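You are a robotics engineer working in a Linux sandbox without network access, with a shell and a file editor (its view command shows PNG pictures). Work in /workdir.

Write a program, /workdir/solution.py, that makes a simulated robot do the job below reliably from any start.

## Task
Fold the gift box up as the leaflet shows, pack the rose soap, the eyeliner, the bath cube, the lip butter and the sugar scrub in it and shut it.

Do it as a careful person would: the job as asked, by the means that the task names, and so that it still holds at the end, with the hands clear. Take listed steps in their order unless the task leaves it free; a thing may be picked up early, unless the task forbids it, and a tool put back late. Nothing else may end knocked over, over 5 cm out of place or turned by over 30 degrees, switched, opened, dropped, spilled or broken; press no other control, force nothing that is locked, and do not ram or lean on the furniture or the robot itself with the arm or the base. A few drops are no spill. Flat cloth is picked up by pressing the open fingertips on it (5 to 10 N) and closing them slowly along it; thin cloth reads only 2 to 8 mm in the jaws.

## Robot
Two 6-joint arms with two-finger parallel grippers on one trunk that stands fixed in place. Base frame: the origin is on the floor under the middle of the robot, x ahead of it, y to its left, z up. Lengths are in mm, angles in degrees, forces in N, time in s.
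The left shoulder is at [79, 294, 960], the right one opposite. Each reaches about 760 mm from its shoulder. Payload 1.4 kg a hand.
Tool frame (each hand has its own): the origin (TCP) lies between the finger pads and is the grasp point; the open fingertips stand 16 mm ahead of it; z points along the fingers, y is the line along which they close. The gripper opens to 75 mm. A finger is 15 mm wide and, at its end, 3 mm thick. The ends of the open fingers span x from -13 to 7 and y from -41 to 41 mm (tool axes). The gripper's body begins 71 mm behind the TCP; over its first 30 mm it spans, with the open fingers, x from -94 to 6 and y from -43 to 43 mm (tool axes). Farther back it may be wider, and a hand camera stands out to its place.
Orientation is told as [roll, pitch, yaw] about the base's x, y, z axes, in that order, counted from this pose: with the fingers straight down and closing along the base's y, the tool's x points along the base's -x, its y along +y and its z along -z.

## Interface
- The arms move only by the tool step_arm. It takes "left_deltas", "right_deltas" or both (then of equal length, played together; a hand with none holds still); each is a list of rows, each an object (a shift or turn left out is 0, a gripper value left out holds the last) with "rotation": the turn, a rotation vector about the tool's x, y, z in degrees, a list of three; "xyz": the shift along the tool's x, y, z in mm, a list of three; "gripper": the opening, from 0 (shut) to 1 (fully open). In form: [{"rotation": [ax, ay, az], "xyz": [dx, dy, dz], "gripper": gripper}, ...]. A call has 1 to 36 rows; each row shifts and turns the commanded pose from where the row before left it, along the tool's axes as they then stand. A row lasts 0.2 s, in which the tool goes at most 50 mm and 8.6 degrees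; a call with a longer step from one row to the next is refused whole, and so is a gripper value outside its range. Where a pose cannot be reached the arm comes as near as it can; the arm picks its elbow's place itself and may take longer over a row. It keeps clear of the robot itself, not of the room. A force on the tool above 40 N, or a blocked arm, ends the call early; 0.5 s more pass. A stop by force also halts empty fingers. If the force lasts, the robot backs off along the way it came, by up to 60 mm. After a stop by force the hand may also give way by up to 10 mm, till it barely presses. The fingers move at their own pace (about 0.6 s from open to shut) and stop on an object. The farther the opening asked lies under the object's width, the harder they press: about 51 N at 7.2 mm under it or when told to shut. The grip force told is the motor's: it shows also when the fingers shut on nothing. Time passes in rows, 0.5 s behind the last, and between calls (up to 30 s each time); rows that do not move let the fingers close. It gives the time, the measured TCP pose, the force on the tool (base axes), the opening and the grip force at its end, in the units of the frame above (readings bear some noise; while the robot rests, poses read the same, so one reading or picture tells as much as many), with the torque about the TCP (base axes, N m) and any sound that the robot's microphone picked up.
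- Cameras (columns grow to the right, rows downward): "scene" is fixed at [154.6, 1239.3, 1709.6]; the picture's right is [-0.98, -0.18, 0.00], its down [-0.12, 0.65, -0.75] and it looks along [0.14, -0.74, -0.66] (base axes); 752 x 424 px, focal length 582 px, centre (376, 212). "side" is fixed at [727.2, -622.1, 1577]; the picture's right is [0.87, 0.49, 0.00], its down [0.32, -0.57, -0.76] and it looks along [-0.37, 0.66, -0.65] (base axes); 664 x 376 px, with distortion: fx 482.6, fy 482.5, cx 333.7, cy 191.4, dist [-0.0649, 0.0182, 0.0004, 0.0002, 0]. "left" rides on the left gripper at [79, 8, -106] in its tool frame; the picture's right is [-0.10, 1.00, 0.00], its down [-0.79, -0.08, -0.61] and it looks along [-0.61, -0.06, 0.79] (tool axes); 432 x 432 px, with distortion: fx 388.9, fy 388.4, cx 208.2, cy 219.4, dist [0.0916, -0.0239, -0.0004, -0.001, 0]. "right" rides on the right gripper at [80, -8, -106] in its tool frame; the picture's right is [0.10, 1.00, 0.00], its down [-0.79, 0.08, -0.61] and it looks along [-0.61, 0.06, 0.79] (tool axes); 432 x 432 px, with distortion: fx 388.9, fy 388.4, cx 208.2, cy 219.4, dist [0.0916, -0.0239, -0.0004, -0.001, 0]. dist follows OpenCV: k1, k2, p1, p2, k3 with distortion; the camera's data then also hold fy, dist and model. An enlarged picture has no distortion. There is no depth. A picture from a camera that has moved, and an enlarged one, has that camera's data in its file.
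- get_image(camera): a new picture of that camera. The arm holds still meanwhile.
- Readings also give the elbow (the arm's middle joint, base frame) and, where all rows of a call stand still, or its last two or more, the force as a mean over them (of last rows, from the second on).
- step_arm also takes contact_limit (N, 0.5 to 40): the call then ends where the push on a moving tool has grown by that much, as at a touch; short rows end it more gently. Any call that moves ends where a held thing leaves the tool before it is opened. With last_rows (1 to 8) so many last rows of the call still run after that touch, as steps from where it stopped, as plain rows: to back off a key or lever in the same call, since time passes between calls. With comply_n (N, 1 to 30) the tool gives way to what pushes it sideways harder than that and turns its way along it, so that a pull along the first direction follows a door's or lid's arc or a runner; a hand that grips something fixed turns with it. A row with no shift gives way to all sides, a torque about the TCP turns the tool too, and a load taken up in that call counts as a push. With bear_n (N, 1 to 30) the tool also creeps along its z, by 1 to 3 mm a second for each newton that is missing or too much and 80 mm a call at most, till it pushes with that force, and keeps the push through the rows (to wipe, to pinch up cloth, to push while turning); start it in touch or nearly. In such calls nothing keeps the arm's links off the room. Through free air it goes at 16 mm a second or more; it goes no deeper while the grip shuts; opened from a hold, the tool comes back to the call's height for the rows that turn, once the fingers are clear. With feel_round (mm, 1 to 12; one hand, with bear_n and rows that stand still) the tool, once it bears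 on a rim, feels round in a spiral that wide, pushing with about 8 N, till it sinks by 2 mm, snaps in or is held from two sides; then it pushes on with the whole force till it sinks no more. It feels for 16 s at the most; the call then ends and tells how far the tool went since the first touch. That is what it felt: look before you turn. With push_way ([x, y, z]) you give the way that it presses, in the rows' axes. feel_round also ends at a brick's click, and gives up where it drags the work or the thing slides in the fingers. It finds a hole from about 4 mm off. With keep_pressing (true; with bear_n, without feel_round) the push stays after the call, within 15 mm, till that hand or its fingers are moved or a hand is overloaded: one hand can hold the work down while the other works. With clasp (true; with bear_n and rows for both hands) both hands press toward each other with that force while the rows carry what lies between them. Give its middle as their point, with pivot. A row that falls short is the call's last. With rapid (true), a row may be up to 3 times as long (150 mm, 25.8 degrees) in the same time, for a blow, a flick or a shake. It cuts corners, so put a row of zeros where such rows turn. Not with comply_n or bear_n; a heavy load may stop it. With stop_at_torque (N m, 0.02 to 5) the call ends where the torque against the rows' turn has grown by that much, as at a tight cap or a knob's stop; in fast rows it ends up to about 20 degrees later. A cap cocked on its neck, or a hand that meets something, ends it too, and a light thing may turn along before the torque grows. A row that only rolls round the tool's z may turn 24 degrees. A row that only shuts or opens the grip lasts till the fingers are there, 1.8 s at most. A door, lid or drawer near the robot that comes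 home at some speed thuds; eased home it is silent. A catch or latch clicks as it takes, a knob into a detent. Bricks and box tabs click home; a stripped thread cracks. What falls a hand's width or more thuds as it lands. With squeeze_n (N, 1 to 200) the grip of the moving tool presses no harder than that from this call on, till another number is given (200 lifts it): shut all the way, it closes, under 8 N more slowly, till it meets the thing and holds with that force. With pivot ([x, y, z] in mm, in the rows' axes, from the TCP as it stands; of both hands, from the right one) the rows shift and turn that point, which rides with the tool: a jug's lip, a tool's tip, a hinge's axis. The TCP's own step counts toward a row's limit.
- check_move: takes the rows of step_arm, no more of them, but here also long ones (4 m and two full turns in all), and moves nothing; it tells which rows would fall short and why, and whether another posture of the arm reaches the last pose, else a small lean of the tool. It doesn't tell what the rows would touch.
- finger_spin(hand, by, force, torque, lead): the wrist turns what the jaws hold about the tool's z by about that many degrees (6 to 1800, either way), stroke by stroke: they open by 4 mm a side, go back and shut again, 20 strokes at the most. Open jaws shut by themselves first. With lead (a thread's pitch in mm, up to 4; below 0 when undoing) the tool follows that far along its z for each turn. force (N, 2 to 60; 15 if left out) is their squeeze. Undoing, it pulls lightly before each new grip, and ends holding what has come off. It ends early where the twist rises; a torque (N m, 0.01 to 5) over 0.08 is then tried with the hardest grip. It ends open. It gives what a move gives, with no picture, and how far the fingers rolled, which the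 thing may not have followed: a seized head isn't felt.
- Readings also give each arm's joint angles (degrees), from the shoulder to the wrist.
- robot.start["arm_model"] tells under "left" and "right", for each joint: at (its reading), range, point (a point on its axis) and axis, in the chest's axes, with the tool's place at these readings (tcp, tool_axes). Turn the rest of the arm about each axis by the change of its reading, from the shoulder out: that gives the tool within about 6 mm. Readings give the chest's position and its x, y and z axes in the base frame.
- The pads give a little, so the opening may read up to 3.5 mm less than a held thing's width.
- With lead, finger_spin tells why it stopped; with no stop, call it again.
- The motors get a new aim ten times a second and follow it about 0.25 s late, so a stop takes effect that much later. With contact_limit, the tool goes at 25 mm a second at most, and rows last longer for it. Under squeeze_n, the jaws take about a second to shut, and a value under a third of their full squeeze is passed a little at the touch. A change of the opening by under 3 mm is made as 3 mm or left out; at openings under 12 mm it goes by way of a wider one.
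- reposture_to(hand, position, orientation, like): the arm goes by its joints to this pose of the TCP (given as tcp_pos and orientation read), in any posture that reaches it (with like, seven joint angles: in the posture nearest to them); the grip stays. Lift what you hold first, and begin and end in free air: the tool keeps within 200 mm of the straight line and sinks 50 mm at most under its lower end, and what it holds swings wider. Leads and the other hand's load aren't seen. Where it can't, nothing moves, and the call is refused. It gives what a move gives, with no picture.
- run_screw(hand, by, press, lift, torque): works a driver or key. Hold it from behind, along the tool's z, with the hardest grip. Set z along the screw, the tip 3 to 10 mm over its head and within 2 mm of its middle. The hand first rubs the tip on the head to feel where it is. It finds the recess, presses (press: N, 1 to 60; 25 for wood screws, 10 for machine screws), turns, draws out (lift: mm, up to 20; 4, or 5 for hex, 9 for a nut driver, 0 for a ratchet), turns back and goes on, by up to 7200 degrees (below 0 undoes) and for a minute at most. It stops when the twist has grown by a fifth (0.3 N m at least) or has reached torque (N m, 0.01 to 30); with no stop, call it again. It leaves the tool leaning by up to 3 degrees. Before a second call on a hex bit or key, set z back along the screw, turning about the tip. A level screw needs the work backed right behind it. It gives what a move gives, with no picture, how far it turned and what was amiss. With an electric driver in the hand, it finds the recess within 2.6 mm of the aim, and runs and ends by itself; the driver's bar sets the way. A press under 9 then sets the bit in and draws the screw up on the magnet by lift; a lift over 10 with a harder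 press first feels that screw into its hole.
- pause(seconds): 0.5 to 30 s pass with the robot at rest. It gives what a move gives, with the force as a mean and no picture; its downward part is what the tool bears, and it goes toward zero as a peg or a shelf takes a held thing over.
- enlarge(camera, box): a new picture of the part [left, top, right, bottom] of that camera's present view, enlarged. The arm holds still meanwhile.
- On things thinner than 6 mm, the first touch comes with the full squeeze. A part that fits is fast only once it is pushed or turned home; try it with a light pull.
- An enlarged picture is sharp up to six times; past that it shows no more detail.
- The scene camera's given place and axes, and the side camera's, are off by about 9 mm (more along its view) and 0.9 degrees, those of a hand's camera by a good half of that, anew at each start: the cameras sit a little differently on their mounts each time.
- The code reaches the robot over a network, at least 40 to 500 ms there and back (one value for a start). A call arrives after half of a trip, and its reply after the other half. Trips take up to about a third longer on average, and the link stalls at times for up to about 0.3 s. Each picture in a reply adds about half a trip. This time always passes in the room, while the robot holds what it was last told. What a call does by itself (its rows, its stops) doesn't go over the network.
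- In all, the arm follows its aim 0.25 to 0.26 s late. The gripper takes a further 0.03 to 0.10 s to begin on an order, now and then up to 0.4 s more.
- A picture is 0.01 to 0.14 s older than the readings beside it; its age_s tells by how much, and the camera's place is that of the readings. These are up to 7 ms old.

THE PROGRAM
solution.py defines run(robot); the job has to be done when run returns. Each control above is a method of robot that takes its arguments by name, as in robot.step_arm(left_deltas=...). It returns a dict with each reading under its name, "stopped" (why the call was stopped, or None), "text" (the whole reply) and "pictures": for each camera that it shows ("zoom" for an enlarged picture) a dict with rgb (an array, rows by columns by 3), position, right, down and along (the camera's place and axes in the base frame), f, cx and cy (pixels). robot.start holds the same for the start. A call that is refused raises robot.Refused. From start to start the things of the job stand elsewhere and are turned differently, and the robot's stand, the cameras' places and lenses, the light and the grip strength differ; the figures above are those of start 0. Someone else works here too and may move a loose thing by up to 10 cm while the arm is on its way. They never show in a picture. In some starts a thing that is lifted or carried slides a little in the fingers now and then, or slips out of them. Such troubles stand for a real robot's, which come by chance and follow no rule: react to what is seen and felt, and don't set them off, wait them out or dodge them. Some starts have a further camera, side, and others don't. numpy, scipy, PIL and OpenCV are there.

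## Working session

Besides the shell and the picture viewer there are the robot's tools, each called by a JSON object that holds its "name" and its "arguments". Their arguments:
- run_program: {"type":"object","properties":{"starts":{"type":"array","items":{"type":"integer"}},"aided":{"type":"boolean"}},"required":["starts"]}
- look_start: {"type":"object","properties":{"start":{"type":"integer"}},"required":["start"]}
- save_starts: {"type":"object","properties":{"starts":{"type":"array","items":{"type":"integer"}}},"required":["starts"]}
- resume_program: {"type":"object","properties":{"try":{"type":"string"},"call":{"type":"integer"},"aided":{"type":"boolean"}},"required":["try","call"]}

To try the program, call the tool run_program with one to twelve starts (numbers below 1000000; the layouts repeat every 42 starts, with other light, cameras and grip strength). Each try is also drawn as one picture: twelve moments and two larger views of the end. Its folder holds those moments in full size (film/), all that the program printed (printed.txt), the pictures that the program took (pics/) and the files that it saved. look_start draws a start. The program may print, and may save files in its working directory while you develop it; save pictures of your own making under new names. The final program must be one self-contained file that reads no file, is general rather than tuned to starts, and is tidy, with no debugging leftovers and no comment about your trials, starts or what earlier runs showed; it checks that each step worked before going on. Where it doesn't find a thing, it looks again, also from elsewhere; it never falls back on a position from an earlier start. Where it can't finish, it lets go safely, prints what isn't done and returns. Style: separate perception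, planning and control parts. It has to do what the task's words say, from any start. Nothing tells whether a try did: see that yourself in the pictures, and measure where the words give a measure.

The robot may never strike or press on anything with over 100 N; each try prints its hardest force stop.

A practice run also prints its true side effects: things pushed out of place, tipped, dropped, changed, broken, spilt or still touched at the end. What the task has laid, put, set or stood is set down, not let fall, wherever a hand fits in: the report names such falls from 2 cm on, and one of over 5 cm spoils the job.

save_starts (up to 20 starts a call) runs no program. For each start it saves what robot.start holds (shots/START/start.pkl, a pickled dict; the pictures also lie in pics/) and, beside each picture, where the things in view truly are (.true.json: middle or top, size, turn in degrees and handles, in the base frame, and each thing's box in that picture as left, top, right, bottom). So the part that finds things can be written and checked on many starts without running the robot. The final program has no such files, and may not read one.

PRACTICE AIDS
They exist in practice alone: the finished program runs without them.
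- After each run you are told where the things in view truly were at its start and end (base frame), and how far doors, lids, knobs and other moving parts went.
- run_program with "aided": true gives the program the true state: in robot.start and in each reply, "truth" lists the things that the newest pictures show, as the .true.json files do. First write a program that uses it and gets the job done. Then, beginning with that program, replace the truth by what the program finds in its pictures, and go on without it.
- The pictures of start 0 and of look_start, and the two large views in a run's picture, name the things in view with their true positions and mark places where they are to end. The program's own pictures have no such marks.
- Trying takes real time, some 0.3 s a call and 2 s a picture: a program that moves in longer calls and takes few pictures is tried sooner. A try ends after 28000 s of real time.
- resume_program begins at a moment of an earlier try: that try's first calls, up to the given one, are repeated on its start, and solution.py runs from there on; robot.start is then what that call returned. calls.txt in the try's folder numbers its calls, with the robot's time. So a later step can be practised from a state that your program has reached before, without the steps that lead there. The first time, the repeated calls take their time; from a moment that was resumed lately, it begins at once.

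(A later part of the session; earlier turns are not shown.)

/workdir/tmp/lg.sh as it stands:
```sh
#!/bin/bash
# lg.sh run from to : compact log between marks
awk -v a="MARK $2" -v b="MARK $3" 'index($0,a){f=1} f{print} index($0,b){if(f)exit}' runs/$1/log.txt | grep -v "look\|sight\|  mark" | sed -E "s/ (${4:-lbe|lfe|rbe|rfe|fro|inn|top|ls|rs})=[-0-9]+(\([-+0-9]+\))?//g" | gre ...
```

View /workdir/runs/057_start70/film.png

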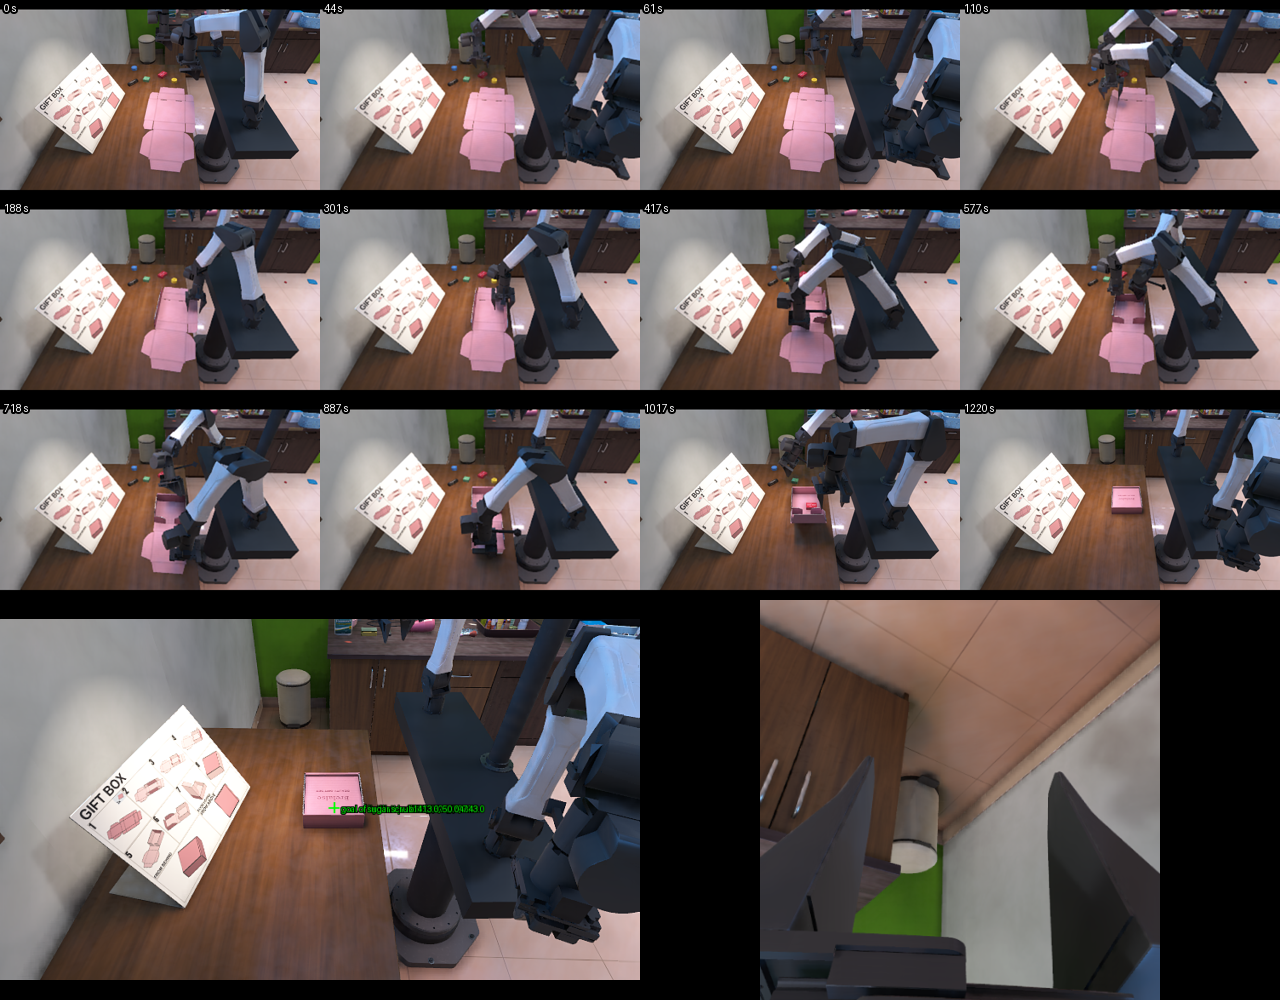

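```bash
cd /workdir; awk '/MARK raise_back/{f=1} f' runs/057_start66/log.txt | grep -v "insist\|touch\|move" | cut -c1-140 | head -50; awk '/MARK raise_back/{f=1} f' runs/057_start69/log.txt | grep -v "insist\|touch\|move" | cut -c1-140 | head -48 | tail -26
```

```text
MARK raise_back 565 t1200 wall2435 cpu236 385,88,10 bac=40 lbe=86 ls=89 lw=92 lid=9 rbe=85 rw=89 top=81 tuc=64
  sight #567 right rs 1.16 [ 369 -172   23] err [0 0 1] tilt 0 z740
CARRY 567 rose soap right 90 0 [ 369 -172   23] [343 120  -5]
  carry #573 t1221 r [-32.4  36.5  23.5] tilt-0.4 F [-5 -5  0] w39.6/0 g14 | 385,88,10 bac=40 inn=98 lbe=86 lfe=90 ls=89 lid=9 rbe=85 top=81
  sight #581 right rs 1.13 [348 119  -6] err [18  0  0] tilt 0 z743
  mark 581
  sight #583 right bc 0.99 [ 561 -166  -23] err [18  0  0] tilt 0 z740
  sight #585 right bc 0.99 [ 545 -166  -22] err [2 0 0] tilt 0 z740
  sight #587 right bc 0.99 [ 561 -166  -23] err [19  0  0] tilt 0 z740
  sight #589 right bc 0.99 [ 544 -166  -22] err [2 0 0] tilt 0 z740
  sight #591 right bc 0.99 [ 562 -167  -23] err [19 -1  0] tilt 0 z740
  sight #593 right bc 0.99 [ 542 -166  -22] err [ 0 -1  0] tilt 0 z740
TROUBLE 593 the bath cube doesn't stay in its place
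  look #596 scene 0.96 [-6.9  1.5 -0.5] 
  look #598 left 0.77 [-7.   1.2 -0.5] 
SEEN n2 377,89,9 bac=39 fro=90 inn=90 lbe=87 lfe=88 ls=90 lw=93 lid=11 rbe=82(-2) rfe=88 rs=90 rw=89 top=90 tuc=64
  mark 598
  sight #599 scene bc 0.00 None 
  sight #601 right bc 1.19 [ 554 -169  -22] err [12 -3  0] tilt 0 z740
  sight #602 scene lb 1.20 [ 266 -196    0] err [ 1 -3  0] tilt 0 z740
  sight #604 right lb 1.20 [ 265 -192    0] err [0 0 0] tilt 0 z740
  sight #605 scene ss 0.77 [ 462 -164    0] err [ 0 -5  0] tilt 0 z740
  sight #607 right ss 1.20 [ 462 -160    0] err [ 0 -1  0] tilt 0 z740
  sight #608 scene eye 0.54 [ 278 -301   -1] err [-292 -218   71] tilt 0 z740
  sight #610 right eye 0.39 [ 190 -235  -85] err [-380 -152  -12] tilt 0 z740
  sight #612 right eye 1.19 [577 -85 -74] err [ 6 -2 -1] tilt 0 z740
MARK find_gifts 612 t1282 wall2605 cpu240 385,88,10 fro=90 inn=98 lw=92 lid=9 rfe=90 rs=89 rw=89 top=81 tuc=64
  sight #614 right bc 1.19 [ 542 -168  -23] err [ 0 -2  0] tilt 0 z740
  sight #616 right bc 0.99 [ 561 -167  -23] err [19 -1  0] tilt 0 z740
  sight #618 right bc 0.97 [ 544 -166  -22] err [2 0 0] tilt 0 z740
  sight #620 right bc 0.99 [ 561 -165  -23] err [19  0  0] tilt 0 z740
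  sight #622 right bc 0.96 [ 544 -167  -22] err [ 2 -1  0] tilt 0 z740
  sight #624 right bc 0.99 [ 561 -167  -23] err [19 -1  0] tilt 0 z740
TROUBLE 624 the bath cube doesn't stay in its place
  look #627 scene 0.94 [-7.   1.4 -0.5] 
  look #629 left 0.93 [-6.8  1.8 -0.6] 
SEEN n2 378,89,9 bac=39 fro=90 inn=90 lbe=87 lfe=88 ls=90 lw=93 lid=11 rbe=82(-2) rfe=88 rs=89 rw=89 top=90 tuc=65
  mark 629
  sight #630 scene bc 0.00 None 
  sight #632 right bc 1.17 [ 557 -168  -23] err [15 -3  0] tilt 0 z740
  sight #633 scene lb 1.20 [ 266 -197    0] err [ 1 -3  0] tilt 0 z740
  sight #635 right lb 1.20 [ 265 -194    0] err [ 0 -1  0] tilt 0 z740
  sight #636 scene ss 0.34 [ 244 -519    0] err [-217 -361    0] tilt 0 z740
  sight #638 right ss 1.20 [ 462 -161    0] err [ 0 -3  0] tilt 0 z740
  sight #639 scene eye 0.98 [571 -81 -75] err [ 0  0 -2] tilt 0 z740
  sight #641 right eye 1.20 [589 -85 -74] err [18 -2 -1] tilt 0 z740
MARK find_gifts 641 t1332 wall2699 cpu243 385,88,10 bac=40 fro=90 lbe=86 lw=92 lid=9 rfe=90 rw=89 top=81 tuc=64
  sight #644 right bc 0.99 [ 542 -166  -22] err [ 0 -1  0] tilt 0 z740
  sight #646 right bc 0.99 [ 561 -166  -23] err [19 -1  0] tilt 0 z740
  sight #648 right bc 0.99 [ 542 -167  -23] err [ 0 -2  0] tilt 0 z740
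  mark 629
  sight #631 right lb 1.20 [253 -51   0] err [0 2 0] tilt 0 z740
CARRY 631 lip butter right 30 0 [253 -51   0] [394 -63 -12]
  carry #637 t1294 r [-29.8 -10.3  22.7] tilt0.1 F [-1  0  0] w37.2/0 g10 | 427,-40,18 bac=39 fro=90 inn=97 lbe=85 lfe=90 ls=89 rfe=90 rs=89
  sight #642 right lb 1.14 [394 -63   0] err [0 0 0] tilt 0 z743
  mark 642
  sight #644 right ss 1.00 [ 596 -234    0] err [12 -4  0] tilt 0 z740
  sight #646 right ss 1.20 [ 584 -233    0] err [ 0 -2  0] tilt 0 z740
  sight #648 right ss 1.20 [ 597 -232    0] err [13 -1  0] tilt 0 z740
  sight #650 right ss 1.20 [ 583 -234    0] err [ 0 -3  0] tilt 0 z740
  sight #652 right ss 1.20 [ 597 -233    0] err [13 -2  0] tilt 0 z740
  sight #654 right ss 1.20 [ 583 -234    0] err [ 0 -3  0] tilt 0 z740
TROUBLE 654 the sugar scrub doesn't stay in its place
  look #658 scene 0.00 [-7.6 -3.9 -0.6] 
  look #660 left 0.94 [-6.9 -5.3 -0.4] 
SEEN n2 420,-45,17 bac=37(-2) fro=90 inn=89 lbe=85 lfe=88 ls=90 lw=93 rbe=85 rfe=88 rs=90 rw=94 top=90 tuc=63
  mark 660
  sight #661 scene ss 0.33 [158 366   0] err [-426  598    0] tilt 0 z740
  sight #663 right ss 1.20 [ 583 -233    0] err [-1 -1  0] tilt 0 z740
MARK find_gifts 663 t1344 wall2404 cpu95 427,-40,18 fro=90 inn=97 lfe=90 lw=93 rfe=90 rs=89 top=82 tuc=64
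  sight #665 right ss 1.20 [ 596 -232    0] err [11  0  0] tilt 0 z740
  sight #667 right ss 1.20 [ 583 -233    0] err [-1 -1  0] tilt 0 z740
  sight #669 right ss 1.20 [ 596 -232    0] err [11  0  0] tilt 0 z740
  sight #671 right ss 1.20 [ 583 -233    0] err [-1 -1  0] tilt 0 z740
  sight #673 right ss 1.20 [ 597 -233    0] err [12  0  0] tilt 0 z740
  sight #675 right ss 1.20 [ 583 -234    0] err [-1 -2  0] tilt 0 z740
```

```bash
cd /workdir; bash tmp/lg.sh 057_start74 fold_sides fold_ears "lbe|lfe|rfe|fro|inn|top|ls" | head -70
```

```text
MARK fold_sides 169 t316 wall469 cpu17 415,190,-25 rs=85
PLAN 169 0s Pry inn a1 in3 top45 lean0 K1.5
  insist #175 t327 l [ -12.1 -167.1    3.7] tilt-2.2 F [ 1 -4 21] w58.9/43 g10 | 414,189,-25 rs=85
  insist #176 t331 l [ -13.5 -157.8   24.4] tilt44.4 F [ 0 -7 18] w51.2/43 g11 | 415,193,-25 rs=85
  insist #177 t334 l [ -12.6 -169.8   76.8] tilt-2.7 F [-2  2  1] w74.9/75 g0 | 415,194,-25 rs=85
SEEN n2 413,192,-24 rs=86
PLAN 180 1s r at [   0 -119    3] z [ 0.  0. -1.] x [-1.   0.1  0. ] c0 | l at [-106  117   11] z [ 0.3 -0.2 -0.9] x [ 0.3 -0.9  0.3] c4
  insist #186 t352 r [  -1.8 -121.7    4.5] tilt0.3 F [-1 -1 26] w0.0/0 g35 | 415,194,-25 rs=85
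  insist #189 t359 l [-61.5  48.1  12. ] tilt1.0 F [2 1 0] w0.0/0 g39 | 415,194,-25 rs=85
  insist #191 t363 l [-40.4  87.3  15. ] tilt-1.5 F [-3 -1  0] w0.0/0 g38 | 415,194,-25 rbe=-3
  insist #192 t365 l [-44.3  84.9  84.8] tilt-1.3 F [ 1  0 -3] w0.0/0 g38 | 415,194,-25 rs=85
  insist #193 t367 r [  -2.1 -120.9   72.4] tilt0.7 F [-3 -2  0] w0.0/0 g36 | 415,194,-25 rbe=-3
SEEN n2 412,192,-24 rs=85
PLAN 196 1s r at [   0 -120    3] z [ 0.  0. -1.] x [-0.8  0.6  0. ] c0 | l at [118 114  12] z [ 0.1 -0.1 -1. ] x [-1.   0.2 -0.1] c20
  insist #203 t379 r [   0.6 -122.6    4.2] tilt-0.2 F [ 1  0 25] w0.0/0 g35 | 415,194,-25 rbe=-3 rs=85
  insist #208 t388 l [71.1 84.7 28.4] tilt7.4 F [4 6 5] w0.0/0 g39 | 411,194,-24 rs=125
  insist #210 t392 l [65.7 99.2 25.7] tilt1.9 F [ 1 -1  5] w0.0/0 g38 | 411,194,-24 rs=135
  insist #211 t394 l [66.9 98.8 98.1] tilt1.8 F [ 2  0 -1] w0.0/0 g38 | 411,194,-24 rbe=4 rs=85
  insist #212 t396 r [  -5.7 -122.7   78.5] tilt0.2 F [ 1  2 -1] w0.0/0 g35 | 411,194,-24 rbe=4 rs=85
SEEN n2 409,192,-23 rs=86
PLAN 215 1s r at [   0 -119    3] z [ 0.  0. -1.] x [-0.8  0.6  0. ] c0 | l at [117 118  12] z [ 0.2  0.  -1. ] x [-1.  -0.2 -0.2] c21
  insist #221 t407 r [  -1.1 -118.7    4.8] tilt0.1 F [-1  0 24] w0.0/0 g35 | 411,194,-24 rs=85
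  insist #225 t414 l [75.7 64.4 21.7] tilt0.4 F [ 3 -1  3] w0.0/0 g38 | 407,193,-22 rbe=3 rs=121
  insist #227 t418 l [65.6 93.6 21.3] tilt-0.7 F [1 0 4] w0.0/0 g39 | 407,193,-22 rs=134
  insist #228 t420 l [66.1 94.7 89. ] tilt-1.1 F [ 0  0 -2] w0.0/0 g38 | 407,193,-22 rbe=7 rs=85
  insist #229 t422 r [  -0.9 -123.6   75.8] tilt0.9 F [-1  0 -1] w0.0/0 g36 | 407,193,-22 rbe=7 rs=85
SEEN n2 404,191,-21 rbe=7 rs=86
PLAN 232 1s r at [   0 -120    3] z [ 0.  0. -1.] x [-0.8  0.6  0. ] c0 | l at [111 121  12] z [ 0.1  0.  -1. ] x [-1.  -0.2 -0.1] c18
  insist #236 t431 r [  -0.8 -119.6    4.6] tilt0.1 F [-2 -1 25] w0.0/0 g37 | 407,193,-22 rbe=7 rs=85
  insist #239 t437 l [72.3 64.2 23.4] tilt0.5 F [ 5 -1  2] w0.0/0 g39 | 404,193,-21 rs=129
  insist #241 t441 l [66.8 97.  23.7] tilt-0.3 F [2 0 4] w0.0/0 g38 | 404,193,-21 rs=134
  insist #242 t443 l [65.1 96.  94.7] tilt-0.7 F [ 0  0 -1] w0.0/0 g39 | 404,193,-21 rbe=8 rs=85
  insist #243 t445 r [  -3.1 -118.5   72. ] tilt0.8 F [-2 -1 -2] w0.0/0 g37 | 404,193,-21 rbe=8 rs=85
SEEN n2 402,191,-20 rbe=9 rs=85
PLAN 246 1s r at [   0 -119    3] z [ 0.  0. -1.] x [-0.8  0.6  0. ] c0 | l at [109 122  12] z [ 0.1  0.  -1. ] x [-1.  -0.2 -0.1] c18
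  insist #253 t463 r [   0.7 -122.2    3.8] tilt-0.2 F [ 0  2 23] w0.0/0 g38 | 404,193,-21 rbe=8 rs=85
  insist #256 t469 l [69.5 61.5 21.5] tilt-0.8 F [ 6 -1  2] w0.0/0 g38 | 400,193,-20 rs=132
  insist #258 t473 l [65.9 95.6 22.6] tilt-0.5 F [ 2 -2  3] w0.0/0 g39 | 400,193,-20 rs=134
  insist #259 t475 l [63.9 96.5 95.9] tilt-1.0 F [ 0 -1  0] w0.0/0 g39 | 400,193,-20 rbe=8 rs=85
  insist #260 t477 r [   1.6 -124.2   73.3] tilt0.5 F [ 0  0 -2] w0.0/0 g38 | 400,193,-20 rbe=8 rs=85
SEEN n2 398,191,-19 rbe=8 rs=86
TROUBLE 263 the right back ear doesn't stay in
SEEN n2 398,191,-19 rbe=9 rs=86
MARK find_gifts 283 t507 wall856 cpu29 400,193,-20 rbe=8 rs=85
PLAN 283 1s r at [   0 -119    3] z [ 0.  0. -1.] x [-1.   0.2  0. ] c0 | l at [109 124  12] z [ 0.   0.1 -1. ] x [-0.9 -0.5 -0.1] c16
  insist #291 t518 r [  -1.4 -120.7    4.7] tilt0.0 F [ 0  1 25] w0.0/0 g34 | 400,193,-20 rs=85
  insist #294 t526 l [74.7 63.  22.8] tilt-1.4 F [6 0 2] w0.0/0 g38 | 393,190,-18 bac=-2 rbe=7 rs=115
  insist #296 t530 l [63.2 88.  23.1] tilt-4.2 F [ 4 -3  3] w0.0/0 g38 | 391,192,-17 T1 bac=-2 rbe=6 rs=119
  insist #297 t532 l [60.3 88.7 90.8] tilt-4.1 F [-1  0 -2] w0.0/0 g37 | 391,192,-17 rbe=10 rs=85
  insist #298 t534 r [  -3.1 -125.    74.8] tilt1.0 F [-1 -1 -1] w0.0/0 g35 | 390,192,-17 rbe=10 rs=85
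SEEN n2 388,190,-16 rbe=10 rs=86
PLAN 301 1s r at [   0 -120    3] z [ 0.  0. -1.] x [-1.   0.2  0. ] c0 | l at [104 126  11] z [-0.1  0.1 -1. ] x [-0.9 -0.5  0. ] c11
  insist #309 t546 r [   0.1 -123.4    3.4] tilt-0.1 F [ 1  1 26] w0.0/0 g34 | 390,192,-17
  insist #313 t554 l [88.3 87.9 31.8] tilt2.2 F [8 8 4] w0.0/0 g34 | 390,192,-17 T2 bac=-10 rbe=30 rs=110
  insist #315 t558 l [73.7 99.1 24.4] tilt-1.8 F [ 2 -1  1] w0.0/0 g34 | 386,193,-16 T2 bac=-7 rbe=25 rs=108
  insist #316 t560 l [75.  99.4 98.2] tilt-1.7 F [ 0  0 -3] w0.0/0 g34 | 386,193,-16 rbe=14 rs=85
  insist #317 t562 r [  -4.  -127.    69.4] tilt0.4 F [ 1  0 -1] w0.0/0 g34 | 386,193,-16 rbe=14 rs=85
SEEN n2 384,190,-15 rbe=13 rs=86
PLAN 320 1s r at [   0 -120    3] z [ 0.  0. -1.] x [-1.   0.3  0. ] c0 | l at [101 126  12] z [-0.1  0.1 -1. ] x [-0.9 -0.5  0. ] c12
  insist #328 t574 r [  -0.1 -121.     4.9] tilt-0.1 F [ 0  1 23] w0.0/0 g34 | 386,193,-16 rs=85
  insist #331 t580 l [77.9 95.7 28.5] tilt4.2 F [ 7 13  6] w0.0/0 g38 | 380,185,-16 T2 bac=-8 rbe=32 rs=105
  insist #333 t584 l [67.1 98.8 22.9] tilt-1.8 F [ 2 -1  1] w0.0/0 g39 | 380,185,-15 T2 bac=-9 rbe=31 rs=107
  insist #334 t586 l [65.6 97.2 91.9] tilt-1.8 F [ 0  0 -2] w0.0/0 g39 | 380,185,-15 rbe=15 rs=85
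  insist #335 t588 r [  -5.7 -126.4   76.1] tilt1.9 F [ 3  4 -1] w0.0/0 g34 | 379,185,-15 rbe=15 rs=85
SEEN n2 377,183,-15 rbe=16 rs=85
PLAN 338 1s r at [   0 -120    3] z [ 0.  0. -1.] x [-1.   0.3  0. ] c0 | l at [ 99 127  11] z [-0.1 -0.  -1. ] x [-0.9 -0.5  0.1] c8
  insist #346 t601 r [  -0.4 -121.7    4. ] tilt-0.1 F [ 0  0 24] w0.0/0 g34 | 379,185,-15 rbe=15 rs=85
  insist #349 t607 l [46.  73.5 16.8] tilt2.1 F [5 4 1] w0.0/0 g38 | 380,183,-16 rbe=122 rs=92
  insist #351 t611 l [42.3 92.  15.9] tilt0.6 F [-1  1  1] w0.0/0 g39 | 380,183,-16 rbe=93 rs=83
  insist #352 t613 l [40.6 93.6 87.3] tilt0.7 F [-2  0 -1] w0.0/0 g38 | 380,183,-16 rbe=69 rs=82
```

```bash
cd /workdir; cat src/b_robot.py
```

```text
# ======================================================================================
# Models: the robot
# ======================================================================================
# An arm is described in its zero posture, with the upper arm upright and the hand pointing ahead.

SIGN = {"left": 1, "right": -1}
OTHER = {"left": "right", "right": "left"}
JAWS = 75.0
TIP_AHEAD = 16.0
ZERO_JOINTS = np.array([0.0, 0.0, 90.0, 0.0, 90.0, 0.0])
JOINT_LOW = np.array([-148.0, -88.0, 22.0, -88.0, 2.0, -118.0])
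JOINT_HIGH = np.array([173.0, 118.0, 175.0, 88.0, 178.0, 118.0])
JOINT_POINTS = np.array([[60, 0, -40.9], [80, 0, 0], [80, 0, 264], [325, 0, 324], [399, 0, 363.5], [434.3, 0, 324]])
JOINT_AXES = {side: np.array([[0, 0, -s], Y, Y, Y, [0, 0, s], [-s, 0, 0]], float) for side, s in SIGN.items()}
ZERO_HAND = Pose(np.array([565.3 + TIP_AHEAD, 0.0, 280.0]), np.array([[0.0, 0, 1], [0, 1, 0], [-1, 0, 0]]))
SHOULDER = {side: np.array([60.0, 300.0 * s, 960.0]) for side, s in SIGN.items()}
LENS = {side: np.array([79.5, 8.0 * s, -122.0]) for side, s in SIGN.items()}
LENS_ALONG = {side: unit([-0.61, -0.06 * s, 0.79]) for side, s in SIGN.items()}
MASSES = ((1, (80, 0, 132), 1.3), (2, (200, 0, 320), 1.0), (3, (380, 0, 350), 0.46), (4, (420, 0, 324), 0.35),
          (5, (495, 0, 322), 1.1))
MOTOR_GIVE = np.degrees(1 / np.array([300.0, 350.0, 300.0, 20.0, 10.0, 13.0]))  # degrees for each N m
GEAR_GIVE = np.array([0.12, 0.04, 0.07, 0.45, 0.57, 0.31])  # the part that the readings don't show
_SPIN = {side: np.array([np.cross(np.eye(3), a) for a in axes]) for side, axes in JOINT_AXES.items()}


def link_frames(side, joints):
    """Rotation and origin of the six links, for one posture or many."""
    joints = np.asarray(joints, float)
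    angles = np.radians(joints - ZERO_JOINTS)[..., None, None]
    turns = np.eye(3) + np.sin(angles) * _SPIN[side] + (1 - np.cos(angles)) * (_SPIN[side] @ _SPIN[side])
    rotation, origin = np.eye(3), SHOULDER[side] * [0, 1, 1]
    rotations, origins = [], []
    for i, point in enumerate(JOINT_POINTS):
        turned = rotation @ turns[..., i, :, :]
        rotation, origin = turned, origin + (rotation - turned) @ point
        rotations.append(rotation)
        origins.append(origin)
    return np.stack(rotations, -3), np.stack(origins, -2)


def hand_pose(side, joints):
    rotations, origins = link_frames(side, joints)
    return Pose(origins[5] + rotations[5] @ ZERO_HAND.point, rotations[5] @ ZERO_HAND.axes)


def joint_lines(side, joints):
    """Axis of each joint and a point on it."""
    rotations, origins = link_frames(side, joints)
    return (np.einsum("nij,nj->ni", rotations, JOINT_AXES[side]),
            origins + np.einsum("nij,nj->ni", rotations, JOINT_POINTS))


def joint_torques(side, joints, force, at):
    axes, points = joint_lines(side, joints)
    return (axes * np.cross(at - points, force)).sum(1) / 1000


def sag(side, joints):
    """How far the joints give under the arm's own weight."""
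    rotations, origins = link_frames(side, joints)
    return GEAR_GIVE * sum(joint_torques(side, joints, -9.81 * mass * UP, origins[link] + rotations[link] @ centre)
                           * (np.arange(6) <= link) for link, centre, mass in MASSES)


def solve_joints(side, pose):
    """The joint angles for a pose; beyond the arm's reach they lie outside their range."""
    upper, fore, crook = 264.0, np.hypot(245, 60), np.degrees(np.arctan2(60, 245))
    wrist = pose.at([-44.0, 0.0, -166.3 - TIP_AHEAD]) - SHOULDER[side]
    yaw = bearing(wrist)
    m = turn(-UP * yaw) @ pose.axes @ ZERO_HAND.axes.T
    pitch = np.degrees(np.arctan2(-m[2, 0], m[0, 0]))
    swing = np.degrees(np.arcsin(np.clip(m[1, 0], -1, 1)))
    roll = np.degrees(np.arctan2(-m[1, 2], m[1, 1]))
    ahead, up = np.hypot(wrist[0], wrist[1]) - 20 - 74 * cosd(pitch), wrist[2] + 74 * sind(pitch)
    span = np.clip(np.hypot(ahead, up), 20, upper + fore - 0.01)
    shoulder = np.degrees(np.arctan2(ahead, up) - np.arccos((upper**2 + span**2 - fore**2) / (2 * upper * span)))
    elbow = 180 + crook - np.degrees(np.arccos((upper**2 + fore**2 - span**2) / (2 * upper * fore)))
    elbow -= (np.hypot(ahead, up) - span) / 4
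    s = SIGN[side]
    return np.array([-s * yaw, shoulder, elbow, pitch - shoulder - elbow + 90, 90 + s * swing, -s * roll])


def joint_room(joints):
    """How far the tightest joint is from its limit."""
    return np.minimum(joints - JOINT_LOW, JOINT_HIGH - joints).min(-1)


def _spheres():
    """Rows of link, centre, radius, jaw (-1, 1, or 0 for none) and part."""
    rows = [(0, (60, 0, -55), 48), (1, (80, 0, 0), 55), *[(1, (80, 0, z), 40) for z in (70, 130, 190)],
            (2, (80, 0, 264), 58), (2, (125, 0, 315), 48), *[(2, (x, 0, 324), 36) for x in (185, 230, 275)],
            (3, (325, 0, 324), 48), (3, (360, 0, 360), 38), (3, (399, 0, 392), 45), (4, (408, 0, 324), 40)]
    rows = [(link, centre, radius, 0, 0 if link < 2 else 1) for link, centre, radius in rows]
    body = [((-44, 0, -132), 33), ((85, 0, -128), 25), ((52, 0, -130), 13), ((22, 0, -128), 14)]
    body += [((x, y, -103), 20) for x in (-76, -44, -12) for y in (-26, 0, 26)]
    rows += [(5, ZERO_HAND.at(centre), radius, 0, 2) for centre, radius in body]
    for jaw in (-1, 1):
        for depth, radius, places in ((3, 3, (4, -4)), (14, 4, (3, -6, -14)), (28, 5, (2, -8, -17, -26)),
                                      (44, 7, (0, -12, -24, -37)), (62, 11, (-3, -19, -35, -52)),
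                                      (80, 13, (-8, -32, -56, -80))):
            rows += [(5, ZERO_HAND.at([x, jaw * (radius - 1), -depth]), radius, jaw, 4 if depth < 70 else 3)
                     for x in places]
    return [np.array(column) for column in zip(*rows)]


SPHERE_LINK, SPHERE_CENTRE, RADII, SPHERE_JAW, SPHERE_PART = _spheres()
UPPER_ARM, HAND, FINGERS = SPHERE_PART == 0, SPHERE_PART >= 2, SPHERE_PART == 4


def arm_spheres(side, joints, opening):
    """Centres of the spheres that cover an arm, for one posture or many."""
    rotations, origins = link_frames(side, joints)
    centres = SPHERE_CENTRE + (np.asarray(opening, float)[..., None] * SPHERE_JAW / 2)[..., None] * Y
    return origins[..., SPHERE_LINK, :] + (rotations[..., SPHERE_LINK, :, :] @ centres[..., None])[..., 0]


class ArmModel:
    """An arm as it truly is. Its errors: shift (3) and tilt (2) of its foot, and an offset for each joint.

    Postures are given as the motors read them.
    """
    USUAL_SAG = np.array([0.0, 0.35, 0.45, 0.15, 0.0, 0.0])

    def __init__(self, side, errors):
        self.side, self.offsets = side, errors[5:11]
        self.tilt = turn(flat(errors[3:5]))
        self.shift = errors[:3] + SHOULDER[side] - self.tilt @ SHOULDER[side]

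    def _placed(self, points):
        return points @ self.tilt.T + self.shift

    def _joints(self, posture):
        return posture + self.offsets + sag(self.side, posture)

    def pose(self, posture):
        pose = hand_pose(self.side, self._joints(posture))
        return Pose(self._placed(pose.point), self.tilt @ pose.axes)

    def spheres(self, postures, opening):
        return self._placed(arm_spheres(self.side, postures + self.offsets + self.USUAL_SAG, opening))

    def twists(self, posture):
        """The twist (turn, shift) by which each error moves the hand."""
        axes, points = joint_lines(self.side, self._joints(posture))
        lines = [(X, SHOULDER[self.side]), (Y, SHOULDER[self.side]), *zip(axes @ self.tilt.T, self._placed(points))]
        return [[0, 0, 0, *axis] for axis in np.eye(3)] + [np.radians([*axis, *cross(at, axis)]) for axis, at in lines]

    def posture(self, pose, exact=False):
        joints = solve_joints(self.side, Pose((pose.point - self.shift) @ self.tilt, self.tilt.T @ pose.axes))
        return joints - self.offsets - (sag(self.side, joints) if exact else self.USUAL_SAG)

    def give(self, posture, force, contact):
        """How far beyond a posture the motors must aim so that a point of the hand presses with a force."""
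        if not np.any(force):
            return np.zeros(6)
        return (MOTOR_GIVE + GEAR_GIVE) * joint_torques(self.side, posture, force, hand_pose(self.side, posture).at(contact))

    def stiffness(self, posture):
        """Force for each mm by which the fingertips are aimed under a level that they rest on."""
        torques = np.array([joint_torques(self.side, posture, axis, hand_pose(self.side, posture).point) for axis in np.eye(3)])
        return np.linalg.inv(1000 * torques * np.radians(MOTOR_GIVE + GEAR_GIVE) @ torques.T)[2, 2]


def beyond_trunk(points):
    """Distance to the plate that carries the arms and to the mast on it."""
    plate = beyond_box(points, np.array([-45.0, -450, 850]), np.array([165.0, 450, 893]))
    return np.minimum(plate, np.hypot(points[..., 0] + 50, points[..., 1]) - 45)
```

```bash
cd /workdir && ls && wc -l src/*.py
```

```text
dev
dev2
pics
runs
shots
solution.py
src
start0
tmp
   206 src/a_geometry.py
   169 src/b_robot.py
   238 src/c_box.py
   214 src/d_views.py
   248 src/e_belief.py
    93 src/f_things.py
   176 src/g_paths.py
   218 src/h_folds.py
   180 src/i_pairs.py
   429 src/j_lid.py
   171 src/k_hands.py
   510 src/m_job.py
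  2852 total
```

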